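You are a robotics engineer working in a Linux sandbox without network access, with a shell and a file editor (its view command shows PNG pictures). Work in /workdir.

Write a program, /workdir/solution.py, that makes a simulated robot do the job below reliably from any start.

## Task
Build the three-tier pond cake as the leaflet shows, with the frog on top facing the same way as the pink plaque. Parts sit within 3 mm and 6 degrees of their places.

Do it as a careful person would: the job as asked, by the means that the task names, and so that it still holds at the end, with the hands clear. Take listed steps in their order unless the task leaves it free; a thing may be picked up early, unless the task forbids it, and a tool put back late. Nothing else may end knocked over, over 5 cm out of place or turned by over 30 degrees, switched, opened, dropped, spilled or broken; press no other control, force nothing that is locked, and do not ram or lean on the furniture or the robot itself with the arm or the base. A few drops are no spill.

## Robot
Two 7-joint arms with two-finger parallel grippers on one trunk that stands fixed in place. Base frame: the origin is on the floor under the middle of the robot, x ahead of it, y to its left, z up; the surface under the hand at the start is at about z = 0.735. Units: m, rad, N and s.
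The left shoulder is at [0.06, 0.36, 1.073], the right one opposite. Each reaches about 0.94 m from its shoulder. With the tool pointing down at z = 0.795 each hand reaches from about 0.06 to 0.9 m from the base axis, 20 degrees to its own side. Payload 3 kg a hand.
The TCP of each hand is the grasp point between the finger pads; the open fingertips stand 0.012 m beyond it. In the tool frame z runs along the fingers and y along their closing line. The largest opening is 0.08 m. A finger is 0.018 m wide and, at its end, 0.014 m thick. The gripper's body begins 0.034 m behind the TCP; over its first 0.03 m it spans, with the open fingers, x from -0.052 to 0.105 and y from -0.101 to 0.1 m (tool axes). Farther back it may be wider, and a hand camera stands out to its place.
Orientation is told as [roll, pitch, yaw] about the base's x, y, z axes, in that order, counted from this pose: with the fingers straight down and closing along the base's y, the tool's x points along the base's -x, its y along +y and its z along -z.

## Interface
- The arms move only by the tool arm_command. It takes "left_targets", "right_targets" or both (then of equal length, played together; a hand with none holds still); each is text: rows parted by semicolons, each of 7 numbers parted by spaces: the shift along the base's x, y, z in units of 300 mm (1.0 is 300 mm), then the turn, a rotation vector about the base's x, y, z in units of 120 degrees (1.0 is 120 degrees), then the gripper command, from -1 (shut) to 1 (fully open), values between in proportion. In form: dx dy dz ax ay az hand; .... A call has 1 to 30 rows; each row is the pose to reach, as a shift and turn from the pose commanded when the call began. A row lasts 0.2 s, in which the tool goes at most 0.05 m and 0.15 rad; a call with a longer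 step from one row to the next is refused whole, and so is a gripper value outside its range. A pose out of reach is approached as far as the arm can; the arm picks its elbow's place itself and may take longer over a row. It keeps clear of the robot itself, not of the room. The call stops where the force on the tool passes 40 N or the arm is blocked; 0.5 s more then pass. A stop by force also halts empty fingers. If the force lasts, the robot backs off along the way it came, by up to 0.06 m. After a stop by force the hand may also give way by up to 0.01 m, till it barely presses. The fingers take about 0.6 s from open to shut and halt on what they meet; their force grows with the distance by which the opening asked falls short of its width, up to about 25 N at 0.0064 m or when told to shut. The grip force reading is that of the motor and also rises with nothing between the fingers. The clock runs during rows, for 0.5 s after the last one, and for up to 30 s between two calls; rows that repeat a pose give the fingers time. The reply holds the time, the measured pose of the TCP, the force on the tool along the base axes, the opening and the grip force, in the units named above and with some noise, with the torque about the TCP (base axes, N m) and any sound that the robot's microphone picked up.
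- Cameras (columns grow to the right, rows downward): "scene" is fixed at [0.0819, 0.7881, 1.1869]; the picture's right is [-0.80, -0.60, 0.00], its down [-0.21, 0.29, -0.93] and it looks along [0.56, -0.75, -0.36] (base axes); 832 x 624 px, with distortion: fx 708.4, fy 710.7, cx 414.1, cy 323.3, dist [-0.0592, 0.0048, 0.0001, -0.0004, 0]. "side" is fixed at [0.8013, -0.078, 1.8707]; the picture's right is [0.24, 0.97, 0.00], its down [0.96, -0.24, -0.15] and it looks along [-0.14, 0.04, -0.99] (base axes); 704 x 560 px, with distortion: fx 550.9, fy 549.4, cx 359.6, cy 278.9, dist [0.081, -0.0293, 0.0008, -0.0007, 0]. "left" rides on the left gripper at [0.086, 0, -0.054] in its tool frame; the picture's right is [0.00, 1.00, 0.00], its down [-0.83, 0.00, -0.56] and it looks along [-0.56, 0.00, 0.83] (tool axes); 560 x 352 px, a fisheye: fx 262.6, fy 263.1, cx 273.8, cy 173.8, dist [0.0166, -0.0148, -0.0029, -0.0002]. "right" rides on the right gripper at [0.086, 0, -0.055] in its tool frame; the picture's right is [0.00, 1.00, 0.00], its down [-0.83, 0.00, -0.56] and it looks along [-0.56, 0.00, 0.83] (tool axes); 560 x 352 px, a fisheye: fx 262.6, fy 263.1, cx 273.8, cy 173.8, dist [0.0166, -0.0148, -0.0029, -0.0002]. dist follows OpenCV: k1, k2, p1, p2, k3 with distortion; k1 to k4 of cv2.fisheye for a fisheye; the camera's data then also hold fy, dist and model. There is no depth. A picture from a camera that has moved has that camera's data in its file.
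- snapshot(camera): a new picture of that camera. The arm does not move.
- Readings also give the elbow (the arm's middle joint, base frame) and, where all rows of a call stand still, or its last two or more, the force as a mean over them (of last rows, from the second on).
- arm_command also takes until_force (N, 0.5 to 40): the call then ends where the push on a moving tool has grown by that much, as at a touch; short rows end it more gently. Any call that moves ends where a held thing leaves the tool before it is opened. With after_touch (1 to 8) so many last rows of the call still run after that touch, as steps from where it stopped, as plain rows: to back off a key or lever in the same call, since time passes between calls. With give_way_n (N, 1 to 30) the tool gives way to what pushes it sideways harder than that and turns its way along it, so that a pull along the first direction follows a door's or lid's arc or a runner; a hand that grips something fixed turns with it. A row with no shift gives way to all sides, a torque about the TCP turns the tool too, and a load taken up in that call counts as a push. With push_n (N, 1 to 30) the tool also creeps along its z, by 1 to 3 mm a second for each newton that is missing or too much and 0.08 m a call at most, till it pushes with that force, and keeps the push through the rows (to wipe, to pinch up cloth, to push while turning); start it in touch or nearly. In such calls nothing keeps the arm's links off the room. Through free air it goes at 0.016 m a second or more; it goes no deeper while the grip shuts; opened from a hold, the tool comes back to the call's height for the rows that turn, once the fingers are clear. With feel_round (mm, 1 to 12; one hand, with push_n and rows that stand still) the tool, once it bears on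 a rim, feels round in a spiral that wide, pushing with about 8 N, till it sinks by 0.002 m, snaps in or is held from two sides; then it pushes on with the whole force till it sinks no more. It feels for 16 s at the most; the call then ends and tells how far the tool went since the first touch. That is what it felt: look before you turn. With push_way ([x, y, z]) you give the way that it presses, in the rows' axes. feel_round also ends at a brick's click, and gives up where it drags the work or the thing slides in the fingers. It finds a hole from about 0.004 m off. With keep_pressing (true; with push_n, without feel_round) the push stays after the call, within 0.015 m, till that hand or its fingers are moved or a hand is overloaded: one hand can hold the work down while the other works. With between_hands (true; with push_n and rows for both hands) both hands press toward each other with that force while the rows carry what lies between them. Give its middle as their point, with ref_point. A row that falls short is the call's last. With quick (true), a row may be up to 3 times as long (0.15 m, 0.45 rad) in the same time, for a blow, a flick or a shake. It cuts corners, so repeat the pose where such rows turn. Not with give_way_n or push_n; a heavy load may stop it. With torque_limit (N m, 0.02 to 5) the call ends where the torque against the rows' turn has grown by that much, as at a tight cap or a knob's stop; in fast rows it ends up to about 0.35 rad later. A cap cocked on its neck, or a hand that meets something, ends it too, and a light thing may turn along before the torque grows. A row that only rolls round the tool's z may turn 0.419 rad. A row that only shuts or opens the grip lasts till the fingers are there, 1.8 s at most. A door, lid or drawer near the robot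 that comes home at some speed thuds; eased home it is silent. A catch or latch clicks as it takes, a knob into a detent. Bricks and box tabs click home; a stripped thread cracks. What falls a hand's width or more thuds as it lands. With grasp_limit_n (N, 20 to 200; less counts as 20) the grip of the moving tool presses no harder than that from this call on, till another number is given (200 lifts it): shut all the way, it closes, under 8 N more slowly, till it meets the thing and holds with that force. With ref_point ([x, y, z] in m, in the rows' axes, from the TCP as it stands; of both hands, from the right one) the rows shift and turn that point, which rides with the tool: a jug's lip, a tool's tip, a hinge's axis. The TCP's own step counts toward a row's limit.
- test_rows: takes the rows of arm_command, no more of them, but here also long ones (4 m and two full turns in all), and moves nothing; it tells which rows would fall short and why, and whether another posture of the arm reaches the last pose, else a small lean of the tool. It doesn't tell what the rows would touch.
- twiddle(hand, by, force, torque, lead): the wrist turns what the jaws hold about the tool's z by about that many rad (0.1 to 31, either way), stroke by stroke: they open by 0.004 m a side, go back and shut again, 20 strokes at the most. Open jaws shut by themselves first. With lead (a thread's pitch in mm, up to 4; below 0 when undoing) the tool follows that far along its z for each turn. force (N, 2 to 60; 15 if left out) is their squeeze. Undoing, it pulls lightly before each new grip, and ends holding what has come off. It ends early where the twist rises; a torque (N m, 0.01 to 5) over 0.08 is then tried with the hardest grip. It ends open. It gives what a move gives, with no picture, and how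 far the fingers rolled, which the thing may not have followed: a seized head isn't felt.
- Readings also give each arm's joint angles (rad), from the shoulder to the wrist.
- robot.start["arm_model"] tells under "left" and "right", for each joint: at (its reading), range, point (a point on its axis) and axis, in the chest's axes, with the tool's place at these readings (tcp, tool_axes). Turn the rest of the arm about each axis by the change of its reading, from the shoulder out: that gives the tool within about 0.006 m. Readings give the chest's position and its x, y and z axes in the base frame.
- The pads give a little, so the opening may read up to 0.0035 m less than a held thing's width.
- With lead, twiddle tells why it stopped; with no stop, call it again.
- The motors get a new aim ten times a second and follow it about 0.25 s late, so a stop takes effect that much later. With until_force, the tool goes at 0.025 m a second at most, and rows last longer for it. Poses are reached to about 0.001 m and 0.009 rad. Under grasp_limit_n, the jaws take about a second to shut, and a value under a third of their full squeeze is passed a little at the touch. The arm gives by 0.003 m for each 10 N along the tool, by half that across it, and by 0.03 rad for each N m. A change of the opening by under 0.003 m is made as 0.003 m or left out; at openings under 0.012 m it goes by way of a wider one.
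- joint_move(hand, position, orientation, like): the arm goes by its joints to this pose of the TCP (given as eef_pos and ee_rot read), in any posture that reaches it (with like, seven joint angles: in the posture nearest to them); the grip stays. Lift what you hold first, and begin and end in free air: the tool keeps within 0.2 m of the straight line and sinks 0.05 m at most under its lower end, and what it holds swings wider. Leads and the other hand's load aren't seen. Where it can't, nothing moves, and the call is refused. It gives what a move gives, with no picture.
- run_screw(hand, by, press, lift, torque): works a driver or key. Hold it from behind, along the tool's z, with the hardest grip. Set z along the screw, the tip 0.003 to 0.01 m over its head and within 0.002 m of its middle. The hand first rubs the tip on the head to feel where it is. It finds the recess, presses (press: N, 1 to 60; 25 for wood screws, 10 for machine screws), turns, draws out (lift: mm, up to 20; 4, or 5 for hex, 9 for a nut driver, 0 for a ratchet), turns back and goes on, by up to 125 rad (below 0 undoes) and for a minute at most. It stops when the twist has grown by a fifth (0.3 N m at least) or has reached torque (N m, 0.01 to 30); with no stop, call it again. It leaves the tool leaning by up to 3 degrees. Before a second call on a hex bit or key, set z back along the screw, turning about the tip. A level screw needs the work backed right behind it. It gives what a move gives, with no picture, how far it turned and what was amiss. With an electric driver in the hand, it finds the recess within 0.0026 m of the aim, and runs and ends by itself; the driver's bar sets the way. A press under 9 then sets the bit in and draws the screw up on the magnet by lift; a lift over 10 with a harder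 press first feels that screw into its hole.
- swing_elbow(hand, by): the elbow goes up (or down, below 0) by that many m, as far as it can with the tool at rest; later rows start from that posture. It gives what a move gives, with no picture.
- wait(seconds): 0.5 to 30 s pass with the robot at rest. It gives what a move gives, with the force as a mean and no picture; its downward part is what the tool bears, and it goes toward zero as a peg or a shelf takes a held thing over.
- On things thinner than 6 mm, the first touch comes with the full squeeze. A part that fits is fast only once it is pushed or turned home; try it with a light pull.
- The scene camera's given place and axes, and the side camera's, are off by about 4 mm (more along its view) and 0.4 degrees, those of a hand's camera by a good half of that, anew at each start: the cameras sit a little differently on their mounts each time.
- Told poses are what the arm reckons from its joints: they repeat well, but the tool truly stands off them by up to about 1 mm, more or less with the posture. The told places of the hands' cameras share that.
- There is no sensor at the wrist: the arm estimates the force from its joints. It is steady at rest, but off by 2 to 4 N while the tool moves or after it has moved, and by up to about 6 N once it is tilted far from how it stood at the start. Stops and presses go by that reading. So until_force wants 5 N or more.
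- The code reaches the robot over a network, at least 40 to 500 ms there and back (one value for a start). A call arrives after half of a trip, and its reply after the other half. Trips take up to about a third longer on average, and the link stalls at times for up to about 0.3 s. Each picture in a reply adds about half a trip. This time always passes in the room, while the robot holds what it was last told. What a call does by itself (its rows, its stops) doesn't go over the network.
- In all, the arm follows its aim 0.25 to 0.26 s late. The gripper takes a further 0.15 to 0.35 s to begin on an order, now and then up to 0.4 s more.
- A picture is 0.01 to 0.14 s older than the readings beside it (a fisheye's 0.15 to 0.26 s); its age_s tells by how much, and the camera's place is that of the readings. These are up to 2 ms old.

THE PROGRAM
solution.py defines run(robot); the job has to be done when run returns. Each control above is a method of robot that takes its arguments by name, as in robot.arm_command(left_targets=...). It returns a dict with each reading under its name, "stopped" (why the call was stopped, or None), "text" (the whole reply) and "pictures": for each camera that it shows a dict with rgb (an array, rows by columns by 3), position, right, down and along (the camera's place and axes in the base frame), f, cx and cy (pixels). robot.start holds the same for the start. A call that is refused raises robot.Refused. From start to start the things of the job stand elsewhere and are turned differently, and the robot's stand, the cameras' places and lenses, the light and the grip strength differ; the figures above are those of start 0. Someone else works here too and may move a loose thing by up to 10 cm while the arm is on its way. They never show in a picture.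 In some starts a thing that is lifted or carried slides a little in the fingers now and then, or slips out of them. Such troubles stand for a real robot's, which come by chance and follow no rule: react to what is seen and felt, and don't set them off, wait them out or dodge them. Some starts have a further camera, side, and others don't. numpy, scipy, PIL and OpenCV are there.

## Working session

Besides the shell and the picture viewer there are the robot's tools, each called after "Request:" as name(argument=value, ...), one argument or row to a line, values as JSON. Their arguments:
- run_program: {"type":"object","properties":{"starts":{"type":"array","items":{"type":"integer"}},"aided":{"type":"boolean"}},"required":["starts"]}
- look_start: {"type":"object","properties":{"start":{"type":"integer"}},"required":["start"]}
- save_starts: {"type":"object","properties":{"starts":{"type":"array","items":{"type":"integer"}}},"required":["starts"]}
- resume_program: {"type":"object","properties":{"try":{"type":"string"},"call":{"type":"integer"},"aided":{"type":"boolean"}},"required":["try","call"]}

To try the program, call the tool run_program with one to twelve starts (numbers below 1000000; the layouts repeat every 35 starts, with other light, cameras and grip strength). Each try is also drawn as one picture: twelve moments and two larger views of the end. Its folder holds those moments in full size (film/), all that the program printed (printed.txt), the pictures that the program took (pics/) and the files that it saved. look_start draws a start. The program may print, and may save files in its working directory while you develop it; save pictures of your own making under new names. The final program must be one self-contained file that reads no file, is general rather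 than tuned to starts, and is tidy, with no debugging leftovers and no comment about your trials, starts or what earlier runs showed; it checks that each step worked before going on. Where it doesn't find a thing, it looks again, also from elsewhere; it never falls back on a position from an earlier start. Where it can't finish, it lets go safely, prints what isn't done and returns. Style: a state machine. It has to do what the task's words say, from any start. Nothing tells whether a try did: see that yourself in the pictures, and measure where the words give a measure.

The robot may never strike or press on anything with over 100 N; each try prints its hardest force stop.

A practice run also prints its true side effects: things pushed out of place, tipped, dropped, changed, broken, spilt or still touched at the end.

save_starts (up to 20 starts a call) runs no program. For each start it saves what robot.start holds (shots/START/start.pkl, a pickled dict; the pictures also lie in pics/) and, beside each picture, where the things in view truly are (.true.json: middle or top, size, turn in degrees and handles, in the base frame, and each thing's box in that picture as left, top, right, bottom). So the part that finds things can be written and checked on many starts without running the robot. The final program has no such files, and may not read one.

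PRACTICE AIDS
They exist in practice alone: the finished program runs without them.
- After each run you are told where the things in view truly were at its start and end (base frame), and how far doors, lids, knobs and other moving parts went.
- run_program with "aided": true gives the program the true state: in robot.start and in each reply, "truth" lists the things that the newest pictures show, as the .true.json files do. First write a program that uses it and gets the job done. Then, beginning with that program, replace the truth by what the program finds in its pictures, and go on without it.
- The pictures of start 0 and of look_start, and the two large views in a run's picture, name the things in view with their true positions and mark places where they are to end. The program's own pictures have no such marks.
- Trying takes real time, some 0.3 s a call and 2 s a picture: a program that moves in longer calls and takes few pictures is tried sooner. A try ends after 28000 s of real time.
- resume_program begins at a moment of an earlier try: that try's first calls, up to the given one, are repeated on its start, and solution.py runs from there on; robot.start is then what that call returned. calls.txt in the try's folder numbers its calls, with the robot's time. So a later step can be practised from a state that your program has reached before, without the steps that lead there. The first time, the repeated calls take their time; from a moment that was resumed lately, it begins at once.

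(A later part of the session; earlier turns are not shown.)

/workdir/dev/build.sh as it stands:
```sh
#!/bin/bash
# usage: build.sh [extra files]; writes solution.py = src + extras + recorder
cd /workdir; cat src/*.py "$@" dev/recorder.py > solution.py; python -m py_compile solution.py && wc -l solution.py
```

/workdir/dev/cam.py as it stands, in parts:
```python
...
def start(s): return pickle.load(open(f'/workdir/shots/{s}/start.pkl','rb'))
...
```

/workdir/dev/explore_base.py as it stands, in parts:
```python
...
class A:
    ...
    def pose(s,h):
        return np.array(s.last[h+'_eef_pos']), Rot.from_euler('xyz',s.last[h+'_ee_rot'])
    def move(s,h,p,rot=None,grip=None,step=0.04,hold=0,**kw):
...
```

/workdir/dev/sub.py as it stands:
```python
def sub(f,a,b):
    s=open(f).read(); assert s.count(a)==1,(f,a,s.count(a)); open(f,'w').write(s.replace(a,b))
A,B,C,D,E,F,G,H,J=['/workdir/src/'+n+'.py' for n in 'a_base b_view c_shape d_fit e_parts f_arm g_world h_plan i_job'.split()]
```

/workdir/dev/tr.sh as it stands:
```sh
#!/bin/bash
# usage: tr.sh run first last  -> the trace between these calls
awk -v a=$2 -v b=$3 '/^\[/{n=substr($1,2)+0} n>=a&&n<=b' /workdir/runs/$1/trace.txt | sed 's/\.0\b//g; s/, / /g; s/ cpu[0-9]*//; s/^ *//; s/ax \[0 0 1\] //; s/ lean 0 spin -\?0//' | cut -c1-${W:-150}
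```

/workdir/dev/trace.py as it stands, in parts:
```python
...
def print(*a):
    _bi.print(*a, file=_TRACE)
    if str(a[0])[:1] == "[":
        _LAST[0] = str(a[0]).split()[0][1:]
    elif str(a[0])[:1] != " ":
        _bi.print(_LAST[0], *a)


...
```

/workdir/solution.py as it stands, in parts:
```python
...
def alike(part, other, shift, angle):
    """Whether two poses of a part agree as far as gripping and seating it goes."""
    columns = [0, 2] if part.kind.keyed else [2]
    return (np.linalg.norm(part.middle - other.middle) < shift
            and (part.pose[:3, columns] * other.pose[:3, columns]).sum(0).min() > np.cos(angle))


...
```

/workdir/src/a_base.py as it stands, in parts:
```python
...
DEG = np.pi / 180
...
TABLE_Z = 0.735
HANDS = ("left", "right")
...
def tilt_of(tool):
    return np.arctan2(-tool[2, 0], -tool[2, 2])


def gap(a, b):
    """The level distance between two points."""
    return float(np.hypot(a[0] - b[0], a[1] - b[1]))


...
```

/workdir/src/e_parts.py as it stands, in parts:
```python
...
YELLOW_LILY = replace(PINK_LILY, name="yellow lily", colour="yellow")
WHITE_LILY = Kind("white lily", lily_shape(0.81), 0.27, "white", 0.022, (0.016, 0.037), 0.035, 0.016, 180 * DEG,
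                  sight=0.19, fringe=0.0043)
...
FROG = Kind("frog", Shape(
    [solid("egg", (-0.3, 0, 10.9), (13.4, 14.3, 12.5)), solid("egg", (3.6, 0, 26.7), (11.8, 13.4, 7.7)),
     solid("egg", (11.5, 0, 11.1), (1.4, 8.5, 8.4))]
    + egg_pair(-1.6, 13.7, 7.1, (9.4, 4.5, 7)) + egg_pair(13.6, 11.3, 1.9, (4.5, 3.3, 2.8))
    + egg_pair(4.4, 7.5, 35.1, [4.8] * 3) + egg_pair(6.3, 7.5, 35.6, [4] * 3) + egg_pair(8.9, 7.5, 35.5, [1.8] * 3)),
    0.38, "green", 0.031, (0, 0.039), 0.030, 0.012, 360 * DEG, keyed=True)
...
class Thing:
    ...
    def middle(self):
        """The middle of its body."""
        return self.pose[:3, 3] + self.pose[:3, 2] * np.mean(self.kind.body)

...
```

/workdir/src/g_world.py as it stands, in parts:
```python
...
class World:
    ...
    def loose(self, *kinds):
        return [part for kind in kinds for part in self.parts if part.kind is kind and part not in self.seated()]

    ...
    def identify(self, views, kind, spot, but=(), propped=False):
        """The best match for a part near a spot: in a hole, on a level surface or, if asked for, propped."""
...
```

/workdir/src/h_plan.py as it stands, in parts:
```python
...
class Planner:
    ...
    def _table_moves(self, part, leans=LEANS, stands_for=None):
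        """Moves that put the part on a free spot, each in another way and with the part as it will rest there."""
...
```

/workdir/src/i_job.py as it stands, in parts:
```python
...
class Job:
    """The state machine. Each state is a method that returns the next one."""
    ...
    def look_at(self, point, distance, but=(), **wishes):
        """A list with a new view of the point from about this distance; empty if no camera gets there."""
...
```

```bash
cd /workdir; cat > dev/flips.py <<'EOF'


# ---- development only: lays parts over and turns them up again from the steepest slants
_SIDE, _HEAD = (np.array([90, -90, 77, -77]) * DEG, lambda r: r.lying), (np.array([180]) * DEG, lambda r: r.upside_down)
_OFF_HEAD, _UP = (np.array([117, -117]) * DEG, lambda r: r.lying), (np.array([24, -24]) * DEG, lambda r: r.upright)
_DRILL = ([(FROG, *s) for s in (_SIDE, _UP, _SIDE, _UP, _SIDE, _HEAD, _OFF_HEAD, _UP)]
          + [(k, *s) for k in (YELLOW_LILY, WHITE_LILY) for s in (_SIDE, _HEAD, _OFF_HEAD, _HEAD, _OFF_HEAD)])
_release = Job.release


def _drill_release(self):
    r = _release(self)
    part = self.move.part
    if self.move.wanted:
        _DRILL.pop(0)
    views = self.look_at(part.middle, 0.15, but=[part])
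    m = self.world.identify(views, part.kind, np.r_[part.middle[:2], TABLE_Z], but=[part])
    seen = Thing(part.kind, m.pose) if m.pose is not None else part
    print(f"DRILL {part.kind.name} {tilt_of(self.move.pick) / DEG:.0f}/{tilt_of(self.move.place) / DEG:.0f} let go at {self.move.slant:.2f} meant {part.pose[2, 2]:.1f} seen {seen.pose[2, 2]:.1f} q {m.quality:.2f} off {gap(seen.middle, part.middle) * 1000:.0f}")
    if m.quality > part.kind.least:
        part.pose = m.pose
    return r


def _drill_plan(self):
    self.plans += 1
    while _DRILL and self.plans < 60:
        kind, leans, wanted = _DRILL[0]
        part, P = min(self.world.loose(kind), key=lambda p: (p.upright, p.middle[0])), self.planner
        if wanted(part) and part.set_downs:
            _DRILL.pop(0)
            continue
        way = lambda t: next((m for m, r in P._table_moves(t, leans, stands_for=part) if wanted(r)), None)
        self.move = way(part)
        direct = bool(self.move)
        self.move = self.move or next((m for m, r in itertools.islice(P._table_moves(part), 30) if way(r)), None)
        if self.move:
            self.move.wanted = direct
            self.move.slant = (self.move.place @ np.linalg.inv(self.move.pick) @ part.pose)[2, 2]
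            return self.approach
        print("DRILL skipped", kind.name, leans[0] / DEG)
        _DRILL.pop(0)
    return self.finish


Job.plan, Job.release = _drill_plan, _drill_release
EOF
dev/build.sh dev/trace.py dev/flips.py; grep -n "def identify" -A22 src/g_world.py; grep -n "def find_again" -A16 src/g_world.py
```

```text
2396 solution.py
428:    def identify(self, views, kind, spot, but=(), propped=False):
429-        """The best match for a part near a spot: in a hole, on a level surface or, if asked for, propped."""
430-        floor, cover, shape = self.floor(), self.things(but), kind.shape
431-        seats = self.rack_seats(kind) + [seat for seat in self.seats if seat.kind is kind and not seat.part]
432-        in_holes = [pose for pose in map(self.seat_pose, seats) if gap(pose[:3, 3], spot) < 0.04]
433-        poses, reach = list(in_holes), 0.012 + kind.width / 4 + 0.02 * (not kind.topples)
434-        shifts = square(reach, max(np.linalg.norm(views[0].eye - spot) / 120, reach / 16))
435-        for z in {TABLE_Z, round(float(spot[2]), 3)}:
436-            for way in resting_poses(kind, np.r_[spot[:2], z]):
437-                poses += [pose for _, pose in search(views, shape, way, shifts, 1.2)[:2 + len(way) // 20]]
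438-            poses += propped_poses(views, kind, np.r_[spot[:2], z]) if propped else ()
439-        best = Match(None, 0, 0)
440-        for index, pose in enumerate(poses):
441-            if kind.topples and Thing(kind, pose).lying:
442-                pose = best_bearing(views, Thing(kind, pose), square(4 * MM, 1 * MM))
443-            pose = best_spin(views, kind, pose, square(2 * MM, 1 * MM))
444-            part = Thing(kind, refine(views, shape, pose, resting_freedoms(Thing(kind, pose)), cover))
445-            match = judge(views, shape, part.pose, cover)
446-            in_hole = index < len(in_holes) and gap(part.pose[:3, 3], in_holes[index][:3, 3]) < 4 * MM
447-            likely = 1.1 if in_hole else np.interp(part.pose[2, 2], (-1, 0, 1), (0.75, 0.92, 1)) - 0.1 * part.propped
448-            match = match._replace(quality=match.quality * likely)
449-            if (match.shown > 0.4 and match.quality > best.quality and (in_hole or rests_on(floor, part))
450-                    and colour_share(views[0], part, cover) > 0.4
328:    def find_again(self, view, part):
329-        """Where the view shows a part that may have rolled or toppled since it was last seen."""
330-        if part.lying:
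331-            part.pose = best_bearing([view], part, square(4 * MM, 1 * MM))
332-        same = self.confirm(view, part, 6 * MM)
333-        other = self.identify([view], part.kind, np.r_[part.middle[:2], self.floor().top(part.middle)], but=[part])
334-        return other if other.quality > same.quality * 1.15 else same
335-
336-    def move_carrier(self, carrier, pose):
337-        """Moves the racks, or the cake with all that sits on it, so that this carrier has the pose."""
338-        change = pose @ np.linalg.inv(carrier.pose)
339-        for thing in [carrier] if carrier is self.racks else [self.cake] + self.seated():
340-            thing.pose = at_height(change @ thing.pose, thing.pose[2, 3])
341-
342-    def refit(self, view, carrier, strictness=0.5):
343-        """Moves a carrier to where the view clearly shows it and the upper tiers under it; False if it isn't there."""
344-        tiers = [part for part in self.seated() if part.kind in TOPS]
```

Request:
run_program(
  starts=[5,19,23],
)

```text
start 5: the program ran to its end; ended at 1085 s after 369 calls; force stops 0; side effects: none; picture: runs/030_start5/film.png
truly, at the start (base frame, m): large show cake middle [0.58, -0.077, 0.771], turned -90.0 degrees; cake pillar middle [0.403, 0.227, 0.765], turned -119.0 degrees; cake pillar middle [0.55, 0.212, 0.745], turned -75.0 degrees; cake pillar middle [0.391, 0.045, 0.765], turned -112.0 degrees; cake pillar middle [0.562, 0.151, 0.765], turned 100.0 degrees; middle cake tier middle [0.815, 0.129, 0.787], turned 0.0 degrees; small cake tier middle [0.691, 0.166, 0.76], turned -49.0 degrees; lily pad middle [0.42, 0.304, 0.742], turned 51.0 degrees; sugar frog middle [0.388, -0.147, 0.754], turned 154.0 degrees; white sugar lily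 middle [0.6, -0.545, 0.753], turned -145.0 degrees; pink sugar lily middle [0.398, -0.339, 0.755], turned -132.0 degrees; yellow sugar lily middle [0.423, -0.505, 0.755], turned 14.0 degrees; white sugar lily middle [0.391, -0.257, 0.753], turned 20.0 degrees; yellow sugar lily middle [0.464, -0.283, 0.755], turned 168.0 degrees; white sugar lily middle [0.497, -0.236, 0.753], turned 29.0 degrees; pink sugar lily middle [0.484, -0.422, 0.755], turned -105.0 degrees
truly, at the end (base frame, m): large show cake middle [0.58, -0.077, 0.771], turned -90.0 degrees; cake pillar middle [0.403, 0.227, 0.765], turned -119.0 degrees; cake pillar middle [0.55, 0.212, 0.745], turned -75.0 degrees; cake pillar middle [0.391, 0.045, 0.765], turned -112.0 degrees; cake pillar middle [0.562, 0.151, 0.765], turned 100.0 degrees; middle cake tier middle [0.815, 0.129, 0.787], turned 0.0 degrees; small cake tier middle [0.691, 0.166, 0.76], turned -49.0 degrees; lily pad middle [0.42, 0.304, 0.742], turned 51.0 degrees; sugar frog middle [0.614, 0.32, 0.754], turned 24.0 degrees; white sugar lily middle [0.6, -0.545, 0.753], turned -145.0 degrees; pink sugar lily middle [0.398, -0.339, 0.755], turned -132.0 degrees; yellow sugar lily middle [0.55, 0.288, 0.749], turned 30.0 degrees; white sugar lily middle [0.395, 0.143, 0.746], turned 31.0 degrees; yellow sugar lily middle [0.464, -0.283, 0.755], turned 168.0 degrees; white sugar lily middle [0.497, -0.236, 0.753], turned 29.0 degrees; pink sugar lily middle [0.484, -0.422, 0.755], turned -105.0 degrees
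94 DRILL frog -44/33 let go at 0.22 meant 0.0 seen 0.0 q 0.49 off 5
114 DRILL frog -36/30 let go at 0.91 meant 1.0 seen 1.0 q 0.83 off 11
133 DRILL frog 22/-55 let go at 0.22 meant 0.0 seen 0.0 q 0.35 off 1
151 DRILL frog -36/30 let go at 0.91 meant 1.0 seen 1.0 q 0.83 off 11
171 DRILL frog 22/-55 let go at 0.22 meant 0.0 seen 0.0 q 0.38 off 14
191 Setback: the frog is not between the fingers
203 Setback: the frog is not between the fingers
224 DRILL frog -24/-11 let go at 0.22 meant 0.0 seen -0.0 q 0.56 off 5
232 Setback: the frog is not between the fingers
250 DRILL frog 22/22 let go at -0.00 meant 0.0 seen -0.0 q 0.56 off 0
272 DRILL frog 29/-61 let go at -1.00 meant -1.0 seen -1.0 q 0.53 off 6
289 DRILL frog 22/-41 let go at -0.45 meant 0.0 seen 0.0 q 0.57 off 12
307 DRILL frog -36/-36 let go at -0.00 meant 0.0 seen -0.0 q 0.54 off 0
326 DRILL frog 12/-54 let go at 0.91 meant 1.0 seen 1.0 q 0.84 off 11
343 DRILL yellow lily -50/27 let go at 0.22 meant 0.0 seen 0.0 q 0.68 off 1
343 DRILL skipped yellow lily 180.0
343 DRILL skipped yellow lily 180.0
363 DRILL white lily -50/27 let go at 0.22 meant 0.0 seen -0.0 q 0.63 off 5
363 DRILL skipped white lily 180.0
363 DRILL skipped white lily 180.0
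368 Not done: pillar (step 2), pillar (step 2), pillar (step 2), pillar (step 2), bulrush (step 3), bulrush (step 3), bulrush (step 3), pink lily (step 4), pink lily (step 4), pink lily (step 4), yellow lily (step 4), yellow lily (step 4), middle tier (step 5), white lily (step 6), white lily (step 6), white lily (step 6), white lily (step 6), small tier (step 7), lily pad (step 8), frog (step 9).
368 calls 370 wall 6465 in calls 1089

start 19: the program ran to its end; ended at 582 s after 239 calls; force stops 0; side effects: none; picture: runs/030_start19/film.png
truly, at the start (base frame, m): large show cake middle [0.425, -0.083, 0.771], turned -178.0 degrees; cake pillar middle [0.308, 0.197, 0.765], turned -165.0 degrees; cake pillar middle [0.307, 0.136, 0.765], turned -170.0 degrees; cake pillar middle [0.674, 0.031, 0.765], turned -179.0 degrees; cake pillar middle [0.625, -0.104, 0.765], turned -49.0 degrees; middle cake tier middle [0.585, 0.159, 0.787], turned -75.0 degrees; small cake tier middle [0.603, 0.343, 0.76], turned -46.0 degrees; lily pad middle [0.506, 0.298, 0.742], turned 49.0 degrees; sugar frog middle [0.361, -0.355, 0.754], turned 0.0 degrees; white sugar lily middle [0.618, -0.003, 0.753], turned -151.0 degrees; pink sugar lily middle [0.317, -0.258, 0.755], turned 24.0 degrees; yellow sugar lily middle [0.49, -0.59, 0.755], turned -137.0 degrees; white sugar lily middle [0.441, -0.561, 0.753], turned -60.0 degrees; yellow sugar lily middle [0.3, -0.357, 0.755], turned 48.0 degrees; white sugar lily middle [0.29, -0.411, 0.753], turned 122.0 degrees; pink sugar lily middle [0.34, -0.497, 0.755], turned 132.0 degrees
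truly, at the end (base frame, m): large show cake middle [0.425, -0.083, 0.771], turned -178.0 degrees; cake pillar middle [0.308, 0.197, 0.765], turned -165.0 degrees; cake pillar middle [0.307, 0.136, 0.765], turned -170.0 degrees; cake pillar middle [0.674, 0.031, 0.765], turned -179.0 degrees; cake pillar middle [0.625, -0.104, 0.765], turned -49.0 degrees; middle cake tier middle [0.585, 0.159, 0.787], turned -75.0 degrees; small cake tier middle [0.603, 0.343, 0.76], turned -46.0 degrees; lily pad middle [0.506, 0.298, 0.742], turned 49.0 degrees; sugar frog middle [0.712, 0.278, 0.754], turned 138.0 degrees; white sugar lily middle [0.618, -0.003, 0.753], turned -151.0 degrees; pink sugar lily middle [0.317, -0.258, 0.755], turned 24.0 degrees; yellow sugar lily middle [0.49, -0.59, 0.755], turned -137.0 degrees; white sugar lily middle [0.441, -0.561, 0.753], turned -60.0 degrees; yellow sugar lily middle [0.438, 0.359, 0.748], turned 0.0 degrees; white sugar lily middle [0.483, 0.221, 0.746], turned 90.0 degrees; pink sugar lily middle [0.34, -0.497, 0.755], turned 132.0 degrees
90 DRILL frog -48/29 let go at 0.22 meant 0.0 seen -0.0 q 0.72 off 4
110 DRILL frog -36/31 let go at 0.91 meant 1.0 seen 1.0 q 0.72 off 12
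130 DRILL frog -44/33 let go at 0.22 meant 0.0 seen -0.0 q 0.48 off 6
150 DRILL frog -36/30 let go at 0.91 meant 1.0 seen 1.0 q 0.74 off 10
171 DRILL frog -44/33 let go at 0.22 meant 0.0 seen -0.0 q 0.39 off 4
171 DRILL skipped frog 180.0
191 DRILL frog -36/30 let go at 0.91 meant 1.0 seen 1.0 q 0.66 off 10
210 DRILL yellow lily -50/27 let go at 0.22 meant 0.0 seen -0.0 q 0.63 off 5
210 DRILL skipped yellow lily 180.0
210 DRILL skipped yellow lily 180.0
231 DRILL white lily -56/21 let go at 0.22 meant 0.0 seen 0.0 q 0.54 off 3
231 DRILL skipped white lily 180.0
231 DRILL skipped white lily 180.0
238 Not done: pillar (step 2), pillar (step 2), pillar (step 2), pillar (step 2), bulrush (step 3), bulrush (step 3), bulrush (step 3), pink lily (step 4), pink lily (step 4), pink lily (step 4), yellow lily (step 4), yellow lily (step 4), middle tier (step 5), white lily (step 6), white lily (step 6), white lily (step 6), white lily (step 6), small tier (step 7), lily pad (step 8), frog (step 9).
238 calls 240 wall 880 in calls 602

start 23: the program ran to its end; ended at 629 s after 251 calls; force stops 0; side effects: none; picture: runs/030_start23/film.png
truly, at the start (base frame, m): large show cake middle [0.635, -0.048, 0.771], turned 179.0 degrees; cake pillar middle [0.666, 0.152, 0.765], turned -152.0 degrees; cake pillar middle [0.698, 0.268, 0.765], turned -156.0 degrees; cake pillar middle [0.6, 0.395, 0.765], turned 48.0 degrees; cake pillar middle [0.434, 0.294, 0.765], turned 69.0 degrees; middle cake tier middle [0.87, 0.186, 0.787], turned -6.0 degrees; small cake tier middle [0.86, 0.419, 0.76], turned -7.0 degrees; lily pad middle [0.596, 0.182, 0.742], turned 106.0 degrees; sugar frog middle [0.473, 0.059, 0.754], turned -93.0 degrees; white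 sugar lily middle [0.805, 0.079, 0.753], turned 10.0 degrees; pink sugar lily middle [0.441, -0.283, 0.755], turned -89.0 degrees; yellow sugar lily middle [0.512, -0.474, 0.755], turned 40.0 degrees; white sugar lily middle [0.701, -0.481, 0.753], turned -112.0 degrees; yellow sugar lily middle [0.46, -0.345, 0.755], turned 169.0 degrees; white sugar lily middle [0.748, -0.23, 0.753], turned -19.0 degrees; pink sugar lily middle [0.6, -0.519, 0.755], turned -141.0 degrees
truly, at the end (base frame, m): large show cake middle [0.635, -0.048, 0.771], turned 179.0 degrees; cake pillar middle [0.666, 0.152, 0.765], turned -152.0 degrees; cake pillar middle [0.698, 0.268, 0.765], turned -156.0 degrees; cake pillar middle [0.6, 0.395, 0.765], turned 48.0 degrees; cake pillar middle [0.434, 0.294, 0.765], turned 69.0 degrees; middle cake tier middle [0.87, 0.186, 0.787], turned -6.0 degrees; small cake tier middle [0.86, 0.419, 0.76], turned -7.0 degrees; lily pad middle [0.596, 0.182, 0.742], turned 106.0 degrees; sugar frog middle [0.632, 0.313, 0.754], turned 91.0 degrees; white sugar lily middle [0.805, 0.079, 0.753], turned 10.0 degrees; pink sugar lily middle [0.441, -0.283, 0.755], turned -89.0 degrees; yellow sugar lily middle [0.512, -0.474, 0.755], turned 40.0 degrees; white sugar lily middle [0.701, -0.481, 0.753], turned -112.0 degrees; yellow sugar lily middle [0.453, -0.383, 0.749], turned 0.0 degrees; white sugar lily middle [0.748, -0.23, 0.753], turned -19.0 degrees; pink sugar lily middle [0.6, -0.519, 0.755], turned -141.0 degrees
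95 DRILL frog -44/33 let go at 0.22 meant 0.0 seen 0.0 q 0.44 off 12
109 Setback: the right arm did not get there: stopped in row 3 (right hand): the held thing left the tool; the commanded pose is now the measured one
110 The frog is not where it should be.
133 DRILL frog -0/-66 let go at 0.91 meant 1.0 seen 1.0 q 0.73 off 20
151 DRILL frog 22/-55 let go at 0.22 meant 0.0 seen 0.0 q 0.37 off 7
172 DRILL frog -0/-66 let go at 0.91 meant 1.0 seen 1.0 q 0.67 off 11
189 DRILL frog 36/-41 let go at 0.22 meant 0.0 seen -0.0 q 0.40 off 4
189 DRILL skipped frog 180.0
207 DRILL frog -44/22 let go at 0.91 meant 1.0 seen 1.0 q 0.82 off 10
226 DRILL yellow lily -50/27 let go at 0.22 meant 0.0 seen -0.0 q 0.64 off 4
226 DRILL skipped yellow lily 180.0
226 DRILL skipped yellow lily 180.0
242 DRILL white lily -50/27 let go at 0.22 meant 0.0 seen -0.0 q 0.62 off 2
242 DRILL skipped white lily 180.0
242 DRILL skipped white lily 180.0
250 Not done: pillar (step 2), pillar (step 2), pillar (step 2), pillar (step 2), bulrush (step 3), bulrush (step 3), bulrush (step 3), pink lily (step 4), pink lily (step 4), pink lily (step 4), yellow lily (step 4), yellow lily (step 4), middle tier (step 5), white lily (step 6), white lily (step 6), white lily (step 6), white lily (step 6), small tier (step 7), lily pad (step 8), frog (step 9).
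250 calls 252 wall 1937 in calls 631
```

```bash
cd /workdir; dev/build.sh dev/trace.py; sed -n 128,134p runs/029_start519013/calls.txt | cut -c1-100
```

```text
2350 solution.py
128 235.4 s joint_move
129 240.8 s joint_move
130 241.8 s arm_command
131 241.9 s snapshot
132 244.2 s arm_command
133 249.5 s joint_move
134 253.4 s joint_move
```

Request:
resume_program(
  try="029_start519013",
  call=131,
)

```text
start 519013: the program crashed; ended at 242 s after 0 calls; force stops 0; side effects: none; picture: runs/031_start519013/film.png
truly, at the start (base frame, m): large show cake middle [0.685, 0.02, 0.771], turned -90.0 degrees; cake pillar middle [0.636, 0.355, 0.745], turned -71.0 degrees; cake pillar middle [0.93, 0.206, 0.765], turned 152.0 degrees; cake pillar middle [0.925, 0.374, 0.765], turned -36.0 degrees; cake pillar middle [0.673, 0.197, 0.765], turned -68.0 degrees; middle cake tier middle [0.755, 0.302, 0.787], turned -87.0 degrees; small cake tier middle [0.639, 0.456, 0.76], turned 127.0 degrees; lily pad middle [0.873, 0.126, 0.742], turned -77.0 degrees; sugar frog middle [0.529, -0.359, 0.754], turned 171.0 degrees; white sugar lily middle [0.805, -0.188, 0.753], turned 156.0 degrees; pink sugar lily middle [0.803, -0.447, 0.755], turned -53.0 degrees; yellow sugar lily middle [0.521, -0.248, 0.755], turned 178.0 degrees; white sugar lily middle [0.666, -0.474, 0.753], turned -172.0 degrees; yellow sugar lily middle [0.489, -0.062, 0.755], turned -68.0 degrees; white sugar lily middle [0.743, -0.417, 0.753], turned 10.0 degrees; pink sugar lily middle [0.809, -0.309, 0.755], turned 8.0 degrees
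truly, at the end (base frame, m): large show cake middle [0.685, 0.02, 0.771], turned -90.0 degrees; cake pillar middle [0.636, 0.355, 0.745], turned -71.0 degrees; cake pillar middle [0.93, 0.206, 0.765], turned 152.0 degrees; cake pillar middle [0.925, 0.374, 0.765], turned -36.0 degrees; cake pillar middle [0.673, 0.197, 0.765], turned -68.0 degrees; middle cake tier middle [0.755, 0.302, 0.787], turned -87.0 degrees; small cake tier middle [0.639, 0.456, 0.76], turned 127.0 degrees; lily pad middle [0.873, 0.126, 0.742], turned -77.0 degrees; sugar frog middle [0.529, -0.359, 0.754], turned 171.0 degrees; white sugar lily middle [0.805, -0.188, 0.753], turned 156.0 degrees; pink sugar lily middle [0.803, -0.447, 0.755], turned -53.0 degrees; yellow sugar lily middle [0.521, -0.248, 0.755], turned 178.0 degrees; white sugar lily middle [0.666, -0.474, 0.753], turned -172.0 degrees; yellow sugar lily middle [0.489, -0.062, 0.755], turned -68.0 degrees; white sugar lily middle [0.743, -0.417, 0.753], turned 10.0 degrees; pink sugar lily middle [0.801, -0.38, 0.755], turned -21.0 degrees
 calls 1 wall 0 in calls 0
Traceback (most recent call last):
  File "solution.py", line 2347, in run
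    _run(rec)
    ~~~~^^^^^
  File "solution.py", line 2195, in run
    Job(robot).run()
    ~~~^^^^^^^
  File "solution.py", line 2303, in _job_init
    _init(self, robot)
    ~~~~~^^^^^^^^^^^^^
  File "solution.py", line 1791, in __init__
    self.arms = {hand: Arm(robot, hand) for hand in HANDS}
                       ~~~^^^^^^^^^^^^^
  File "solution.py", line 779, in __init__
    self.camera = np.linalg.inv(self.tool) @ told_pose(robot.start["pictures"][hand])
                                                       ~~~~~~~~~~~~~~~~~~~~~~~^^^^^^
KeyError: 'left'
```

```bash
cd /workdir; ls dev/*.py | tr '\n' ' '; cat dev/recorder.py | head -50; cat > dev/resume.py <<'EOF'


# ---- development only: a resumed start may lack the hands' pictures
_plain_run = run


def run(robot):
    for hand in HANDS:
        if hand not in robot.start["pictures"]:
            robot.start["pictures"][hand] = robot.snapshot(camera=hand)["pictures"][hand]
    _plain_run(robot)
EOF
dev/build.sh dev/trace.py dev/resume.py
```

```text
dev/bench.py dev/bench2.py dev/cam.py dev/collect1.py dev/common.py dev/drops.py dev/exp_elbow.py dev/exp_model.py dev/explore_base.py dev/fa.py dev/fb.py dev/fc.py dev/fd.py dev/fitmodel.py dev/flips.py dev/holes0.py dev/joints.py dev/lay.py dev/layouts.py dev/m2.py dev/m3.py dev/m_all.py dev/m_all2.py dev/m_all3.py dev/m_cake.py dev/m_frog.py dev/m_leaf.py dev/m_lily.py dev/m_lily2.py dev/m_parts.py dev/m_room.py dev/m_rush.py dev/m_rush_model.py dev/mont.py dev/prof.py dev/recorder.py dev/room0.py dev/show_parts.py dev/stat.py dev/sub.py dev/survey_close.py dev/survey_only.py dev/t1.py dev/t_167.py dev/t_bal.py dev/t_bias.py dev/t_c.py dev/t_cake2.py dev/t_cal.py dev/t_cal2.py dev/t_cal3.py dev/t_dbg.py dev/t_dbg2.py dev/t_e.py dev/t_end.py dev/t_end2.py dev/t_end3.py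 dev/t_fih.py dev/t_fih2.py dev/t_fih3.py dev/t_fih4.py dev/t_fix.py dev/t_flip.py dev/t_force.py dev/t_gr.py dev/t_hand.py dev/t_id.py dev/t_id2.py dev/t_id3.py dev/t_id4.py dev/t_id5.py dev/t_id6.py dev/t_j.py dev/t_leaf.py dev/t_leaf2.py dev/t_leaf3.py dev/t_lens.py dev/t_lens2.py dev/t_mc.py dev/t_mc2.py dev/t_mc3.py dev/t_pairs.py dev/t_peck.py dev/t_pics.py dev/t_pil.py dev/t_plan.py dev/t_r.py dev/t_rad.py dev/t_ref.py dev/t_refit.py dev/t_reg.py dev/t_reg2.py dev/t_room.py dev/t_s.py dev/t_s2.py dev/t_scale.py dev/t_scan.py dev/t_shape.py dev/t_shape2.py dev/t_shape3.py dev/t_tier.py dev/t_tmp.py dev/t_tmp2.py dev/t_v.py dev/t_w.py dev/t_why.py dev/trace.py 

# ---- development only: records every call
import pickle as _pickle, time as _time


class _Recorder:
    def __init__(self, robot):
        self._robot, self.Refused, self.start = robot, robot.Refused, robot.start
        self.log = [("start", {}, self._light(robot.start), None)]
        self.tag = None
        self.t0 = _time.time()

    @staticmethod
    def _light(reply):
        r = dict(reply)
        r["pictures"] = {c: {k: v for k, v in p.items() if k != "rgb"} for c, p in (reply.get("pictures") or {}).items()}
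        return r

    def __getattr__(self, name):
        def call(**kw):
            t = _time.time()
            try:
                reply = getattr(self._robot, name)(**kw)
            except self.Refused as e:
                self.log.append((name, kw, {"refused": str(e)}, self.tag))
                raise
            light = self._light(reply)
            light["wall"] = (t - self.t0, _time.time() - t)
            self.log.append((name, kw, light, self.tag))
            return reply
        return call


_run = run


def run(robot):
    rec = _Recorder(robot)
    try:
        _run(rec)
    finally:
        _pickle.dump(rec.log, open("log.pkl", "wb"))
        print("calls", len(rec.log), "wall", round(_time.time() - rec.t0), "in calls", round(sum(l[2].get("wall", (0, 0))[1] for l in rec.log)))
2361 solution.py
```

Request:
resume_program(
  try="029_start519013",
  call=131,
)

```text
start 519013: the program ran to its end; ended at 1218 s after 593 calls; force stops 0; side effects: none; picture: runs/032_start519013/film.png
truly, at the start (base frame, m): large show cake middle [0.685, 0.02, 0.771], turned -90.0 degrees; cake pillar middle [0.636, 0.355, 0.745], turned -71.0 degrees; cake pillar middle [0.93, 0.206, 0.765], turned 152.0 degrees; cake pillar middle [0.925, 0.374, 0.765], turned -36.0 degrees; cake pillar middle [0.673, 0.197, 0.765], turned -68.0 degrees; middle cake tier middle [0.755, 0.302, 0.787], turned -87.0 degrees; small cake tier middle [0.639, 0.456, 0.76], turned 127.0 degrees; lily pad middle [0.873, 0.126, 0.742], turned -77.0 degrees; sugar frog middle [0.529, -0.359, 0.754], turned 171.0 degrees; white sugar lily middle [0.805, -0.188, 0.753], turned 156.0 degrees; pink sugar lily middle [0.803, -0.447, 0.755], turned -53.0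 degrees; yellow sugar lily middle [0.521, -0.248, 0.755], turned 178.0 degrees; white sugar lily middle [0.666, -0.474, 0.753], turned -172.0 degrees; yellow sugar lily middle [0.489, -0.062, 0.755], turned -68.0 degrees; white sugar lily middle [0.743, -0.417, 0.753], turned 10.0 degrees; pink sugar lily middle [0.809, -0.309, 0.755], turned 8.0 degrees
truly, at the end (base frame, m): large show cake middle [0.685, 0.02, 0.771], turned -90.0 degrees; cake pillar middle [0.716, 0.051, 0.821], turned 35.0 degrees; cake pillar middle [0.655, 0.051, 0.821], turned -133.0 degrees; cake pillar middle [0.655, -0.01, 0.821], turned 9.0 degrees; cake pillar middle [0.716, -0.01, 0.821], turned -98.0 degrees; middle cake tier middle [0.686, 0.02, 0.894], turned -90.0 degrees; small cake tier middle [0.685, 0.02, 0.957], turned 22.0 degrees; lily pad middle [0.686, 0.02, 0.975], turned 45.0 degrees; sugar frog middle [0.685, 0.02, 0.99], turned -90.0 degrees; white sugar lily middle [0.729, 0.02, 0.9], turned 147.0 degrees; pink sugar lily middle [0.701, -0.067, 0.811], turned 103.0 degrees; yellow sugar lily middle [0.628, 0.088, 0.811], turned -108.0 degrees; white sugar lily middle [0.686, -0.022, 0.9], turned 26.0 degrees; yellow sugar lily middle [0.628, -0.048, 0.811], turned -33.0 degrees; white sugar lily middle [0.686, 0.063, 0.9], turned 56.0 degrees; pink sugar lily middle [0.7, 0.108, 0.811], turned -62.0 degrees
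591 The pond cake is built.
591 calls 594 wall 1739 in calls 1581
```

```bash
cd /workdir; grep -E 'approach pink|confirm pink' runs/032_start519013/trace.txt | cut -c1-140 | head -24; cat dev/t_167.py | head -20; W=130 dev/tr.sh 027_start167 0 0 2>/dev/null | head -3; cat runs/027_start167/printed.txt
```

```text
[263 t690 cpu82] approach pink lily right cost 3.0 [801.2, -379.8, 774.0] ax [0.0, -0.0, -1.0] yaw 159 tilt 12/-51 -> None
    confirm pink lily q 0.90 shown 1.00 d [1.0, -0.4, 0.0] foot [1.0, -0.4, 0.0] lean 0.0 spin -0
    confirm pink lily q 0.61 shown 0.75 d [1.7, -0.7, 0.0] foot [1.7, -0.7, 0.0] lean 0.0 spin -71
[280 t719 cpu88] approach pink lily right cost 2.7 [569.5, -198.9, 748.5] ax [-0.99, 0.16, -0.0] yaw 81 tilt -12/-12 -> None
    confirm pink lily q 0.60 shown 1.00 d [-0.3, 0.1, 0.0] foot [-0.3, -0.1, -0.0] lean 0.4 spin -0
    confirm pink lily q 0.87 shown 1.00 d [0.8, 0.5, -0.0] foot [0.8, 0.4, -0.0] lean 0.2 spin -1
[295 t747 cpu92] approach pink lily right cost 1.9 [513.9, -181.9, 748.5] ax [0.26, 0.97, 0.0] yaw -15 tilt -36/54 -> [-15.0, 88.0]
    confirm pink lily q 0.78 shown 0.99 d [-5.0, 1.1, 0.0] foot [-4.5, 1.0, -0.0] lean 1.1 spin -17
[300 t755 cpu95] approach pink lily left cost 2.4 [507.4, -179.9, 748.5] ax [0.24, 0.97, 0.0] yaw -14 tilt 22/-68 -> [89.0, 0.0]
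    confirm pink lily q 0.61 shown 1.00 d [0.2, 0.4, 0.0] foot [0.2, 0.4, 0.0] lean 0.1 spin 0
    confirm pink lily q 0.57 shown 1.00 d [-0.1, -0.3, 0.0] foot [-0.1, -0.3, 0.0] lean 0.0 spin -0
[323 t797 cpu102] approach pink lily left cost 0.9 [472.8, 240.9, 748.5] ax [1.0, 0.0, 0.0] yaw -90 tilt -24/66 -> [-15.0, -88.0]
    confirm pink lily q 0.66 shown 1.00 d [-4.9, 0.2, 0.0] foot [-4.9, 0.3, 0.0] lean 0.3 spin 32
[327 t804 cpu105] approach pink lily left cost 0.9 [463.9, 238.7, 748.5] ax [1.0, -0.06, -0.0] yaw -93 tilt -24/66 -> [-15.0, -88.0]
    confirm pink lily q 0.58 shown 1.00 d [0.4, -0.0, -0.0] foot [0.4, 0.1, 0.0] lean 0.3 spin 0
    confirm pink lily q 0.76 shown 0.96 d [0.5, -0.2, 0.0] foot [0.4, -0.4, 0.0] lean 0.3 spin 72
    confirm pink lily q 0.53 shown 0.91 d [0.2, 1.5, 0.0] foot [0.2, 1.5, 0.0] lean 0.0 spin 0
[348 t836 cpu110] approach pink lily right cost 1.2 [802.7, -446.9, 735.0] ax [0.0, 0.0, 1.0] yaw -125 tilt 22/22 -> [-15.0, 88.0]
    confirm pink lily q 0.60 shown 1.00 d [0.5, -0.1, 0.0] foot [0.5, -0.1, 0.0] lean 0.0 spin -0
    confirm pink lily q 0.73 shown 0.96 d [0.1, 0.3, 0.0] foot [0.1, 0.3, 0.0] lean 0.0 spin 0
    confirm pink lily q 0.75 shown 0.96 d [0.0, -0.7, 0.0] foot [0.0, -0.7, 0.0] lean 0.0 spin -0
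from t_plan import *
def pic_view(run,n):
    f=glob.glob(f'/workdir/runs/{run}/pics/{n:03d}_*.png')[0]; p=json.load(open(f[:-3]+'json')); p['rgb']=np.array(Image.open(f).convert('RGB'))
    if 'f' not in p: p['f']=p['fx']
    h=f.split('_')[-1][:-4]; cam=told_camera(load_start(0),h); pose=told_pose(p)
    return fake_view(p,h,pose@np.linalg.inv(cam),0.08,cam)
def world167():
    V=[pic_view('027_start167',n) for n in (3,7)] if glob.glob('/workdir/runs/027_start167/pics/007*') else None
    V=V or [pic_view('027_start167',int(f.split('/')[-1][:3])) for f in sorted(glob.glob('/workdir/runs/027_start167/pics/*.png')) if '/000' not in f][:2]
    cake=Thing(CAKE,standing(0.671,-0.079,TABLE_Z,-179*DEG)); yaws=np.arange(-20,21,4)*DEG
    racks=find_fixture(V,RACKS,cake.pose[:3,3]+(0,-0.285,0),yaws,0.05); leaf=find_fixture(V,LEAFLET,racks.pose[:3,3]+(0.19,0.03,0),yaws,0.05)
    W=World(cake,racks,leaf)
    for s in W.seats:
        if s.step<=3: s.part=Thing(s.kind,W.seat_pose(s)); W.parts.append(s.part)
    m=W.identify([pic_view('027_start167',337)],PINK_LILY,np.array([0.805,-0.124,TABLE_Z])); p=Thing(PINK_LILY,m.pose); W.parts.append(p)
    return W,p
if __name__=='__main__':
    W,p=world167(); print(np.round(W.leaflet.pose[:3,3],3),np.degrees(yaw_of(W.leaflet.pose)),np.round(p.middle,3),np.round(p.pose[:3,2],2),gap(p.middle,W.cake.middle))
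    pickle.dump([(t.kind.name,t.pose) for t in W.things()],open('/tmp/w167.pkl','wb'))
    for h in HANDS:
Setback: the right arm did not get there: stopped (right hand): the held thing left the tool; the commanded pose is now the measured one
The pink lily is not where it should be.
Step 4 can't be done: a part is missing or can't be got at.
Not done: pink lily (step 4), middle tier (step 5), white lily (step 6), white lily (step 6), white lily (step 6), white lily (step 6), small tier (step 7), lily pad (step 8), frog (step 9).
```

```bash
cd /workdir; W=135 dev/tr.sh 030_start5 171 234 | grep -E 'approach|confirm|Setback|grasp|identify frog' | head -30; grep -n "def confirm" -A12 src/g_world.py
```

```text
identify frog at [606 326 735] from 163 v[176] q 0.38 [601 328.8 750.5] ax [0.98 -0.21 0] yaw -102
[176 t374] approach frog left cost 1.1 [588.8 335.6 750.5] ax [0.87 -0.5 0] yaw 60 tilt -12/-12 -> None
confirm frog q 0.20 shown 1.00 d [7.2 -3.7 -0] foot [7 -4 -0] lean 1 spin -80
identify frog at [608 328 735] from 144 v[179] q 0.38 [601.8 328.9 750.5] ax [0.96 -0.29 -0] yaw -107
[179 t407] approach frog left cost 1.5 [601.8 328.9 750.5] ax [0.96 -0.29 -0] yaw -107 tilt -12/-12 -> None
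confirm frog q 0.36 shown 1.00 d [-0.2 1.6 0] foot [-0.4 0.8 -0] lean 2.3 spin -17
identify frog at [620 323 735] from 144 v[183] q 0.34 [601.2 328.1 750.5] ax [0.98 -0.2 -0] yaw -101
[183 t441] approach frog left cost 1.7 [601.4 329.8 750.5] ax [0.97 -0.25 -0] yaw -105 tilt -24/-11 -> None
confirm frog q 0.33 shown 1.00 d [-0.3 0.3 0] foot [-0.2 0.5 0] lean 0.6 spin -30
identify frog at [619 325 735] from 151 v[187] q 0.35 [601.4 334 750.5] ax [0.8 -0.6 0] yaw 53
[187 t474] approach frog left cost 1.7 [600.2 330.2 750.5] ax [0.97 -0.26 -0] yaw -105 tilt -24/-11 -> None
confirm frog q 0.36 shown 1.00 d [0.1 0.1 0] foot [-0 -0.3 0] lean 1.3 spin 30
identify frog at [619 325 735] from 152 v[189] q 0.37 [600.2 329 750.5] ax [0.89 -0.46 0] yaw 63
[189 t505] approach frog left cost 1.7 [600.1 329.9 750.5] ax [0.97 -0.24 -0] yaw -104 tilt -24/-11 -> None
confirm frog q 0.32 shown 1.00 d [0.1 -0.2 -0] foot [0.2 -0.1 -0] lean 0.3 spin 0
identify frog at [619 325 735] from 151 v[191] q 0.33 [601.4 334 750.5] ax [0.78 -0.62 0] yaw 52
[191 t536] grasp 
confirm frog q 0.32 shown 1.00 d [0.9 -0.2 -0] foot [0.8 -0.6 -0] lean 1.1 spin -23
Setback: the frog is not between the fingers
[199 t550] approach frog left cost 1.7 [600.3 329.8 750.5] ax [0.97 -0.24 -0] yaw -104 tilt -24/-11 -> None
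confirm frog q 0.35 shown 1.00 d [-0.1 -0 0] foot [-0.1 -0.1 0] lean 0.2 spin -0
identify frog at [619 325 735] from 151 v[203] q 0.34 [599.9 328.9 750.5] ax [0.89 -0.46 0] yaw 63
[203 t585] grasp 
confirm frog q 0.31 shown 1.00 d [1.1 -0.1 -0] foot [1.1 -0.1 -0] lean 0.1 spin -24
Setback: the frog is not between the fingers
[211 t599] approach frog left cost 1.7 [600.2 329.7 750.5] ax [0.97 -0.24 -0] yaw -104 tilt -24/-11 -> None
confirm frog q 0.35 shown 1.00 d [-0.1 -0.1 0] foot [-0.2 -0.3 0] lean 0.7 spin -2
identify frog at [619 325 735] from 151 v[215] q 0.33 [601.1 334.3 750.5] ax [0.78 -0.63 -0] yaw 51
[215 t635] grasp 
confirm frog q 0.28 shown 1.00 d [0.4 -0.1 0] foot [0.2 -0.7 -0] lean 1.8 spin -1
320:    def confirm(self, view, part, reach):
321-        """Where the view shows a part that should be within this reach of its known pose."""
322-        kind, cover = part.kind, self.things(but=[part])
323-        pose = search([view], kind.shape, spun(part.pose, spins(kind, 15 * DEG)), square(reach, 1 * MM), 1.2)[0][1]
324-        pose = best_spin([view], kind, pose, square(1.5 * MM, 0.75 * MM))
325-        pose = refine([view], kind.shape, pose, resting_freedoms(Thing(kind, pose)), cover)
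326-        return judge([view], kind.shape, pose, cover)
327-
328-    def find_again(self, view, part):
329-        """Where the view shows a part that may have rolled or toppled since it was last seen."""
330-        if part.lying:
331-            part.pose = best_bearing([view], part, square(4 * MM, 1 * MM))
332-        same = self.confirm(view, part, 6 * MM)
```

```bash
cd /workdir; export OPENBLAS_NUM_THREADS=1; export PYTHONPATH=$PYTHONPATH:dev; python - <<'EOF'
from sub import *
sub(G,'''    columns = [0, 2] if part.kind.keyed else [2]
''','''    columns = [0, 2] if part.kind.keyed and not part.lying else [2]
''')
EOF
grep -n "alike(" src/*.py | cut -c1-170; cat src/*.py > solution.py; awk 'length>120' solution.py
(N=0 timeout 570 python dev/t_plan.py 0 $(seq 0 17) > /tmp/a.txt 2>&1 &) ; N=0 timeout 570 python dev/t_plan.py 0 $(seq 18 34) > /tmp/b.txt 2>&1; sleep 3; cat /tmp/a.txt /tmp/b.txt | awk '{printf "%s:%s/%s ",$1,$3,$5}'; ls -la /tmp/stuck*.pkl /tmp/noroute.pkl 2>/dev/null | awk '{print $6,$7,$8,$9}' | tail -8
```

```text
src/g_world.py:109:def alike(part, other, shift, angle):
src/g_world.py:297:                if not seat.part and alike(part, right, SEATED_SHIFT, SEATED_TURN):
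src/h_plan.py:323:                if not any(alike(rested, other, 0.02, 25 * DEG) for other in rests):
src/i_job.py:186:                if match.quality > 1.25 * kind.least or first and alike(second, first, 4 * MM, 15 * DEG):
src/i_job.py:231:        if not alike(part, planned, 5 * MM, 10 * DEG):
src/i_job.py:247:            if match.quality < 0.6 * part.kind.least or not alike(seen, part, 6 * MM, 15 * DEG):
src/i_job.py:249:            if not alike(seen, part, 2.5 * MM, 6 * DEG):
src/i_job.py:338:        if not match or not alike(Thing(part.kind, match.pose), part, SEATED_SHIFT, SEATED_TURN):
0:20/33s 1:20/26s 2:21/29s 3:22/34s 4:20/26s 5:20/31s 6:22/34s 7:20/25s 8:21/29s 9:22/23s 10:21/31s 11:20/26s 12:20/29s 13:20/26s 14:22/37s 15:21/37s 16:21/26s 18:21/36s 19:20/30s 20:20/27s 21:20/30s 22:22/32s 23:20/26s 24:20/31s 25:20/32s 26:23/33s 27:22/30s 28:21/29s 29:22/30s 30:23/36s 31:20/24s 32:20/29s 33:24/35s 34:20/33s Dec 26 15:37 /tmp/stuck24.pkl
Dec 26 16:12 /tmp/stuck26.pkl
Dec 26 16:13 /tmp/stuck27.pkl
Dec 26 13:51 /tmp/stuck29.pkl
Dec 26 22:42 /tmp/stuck30.pkl
Dec 26 15:20 /tmp/stuck33.pkl
Dec 26 13:50 /tmp/stuck6.pkl
Dec 26 15:17 /tmp/stuck7.pkl
```

```bash
cd /workdir; sleep 20; tail -1 /tmp/a.txt; cat src/*.py > solution.py; cp solution.py dev/final_033.txt; rm -rf /tmp/src_ctx_g; cp -r src /tmp/src_ctx_g; python -m py_compile solution.py && wc -l solution.py; grep -nE "open\(|pickle|truth|import " solution.py
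```

```text
17 0 20 moves 28s (routes 3) 
2195 solution.py
2:import itertools
3:from collections import namedtuple
4:from dataclasses import dataclass, replace
5:from functools import cached_property, lru_cache
7:import cv2
8:import numpy as np
9:from scipy import ndimage
10:from scipy.linalg import expm
11:from scipy.optimize import linear_sum_assignment
12:from scipy.spatial.transform import Rotation
```

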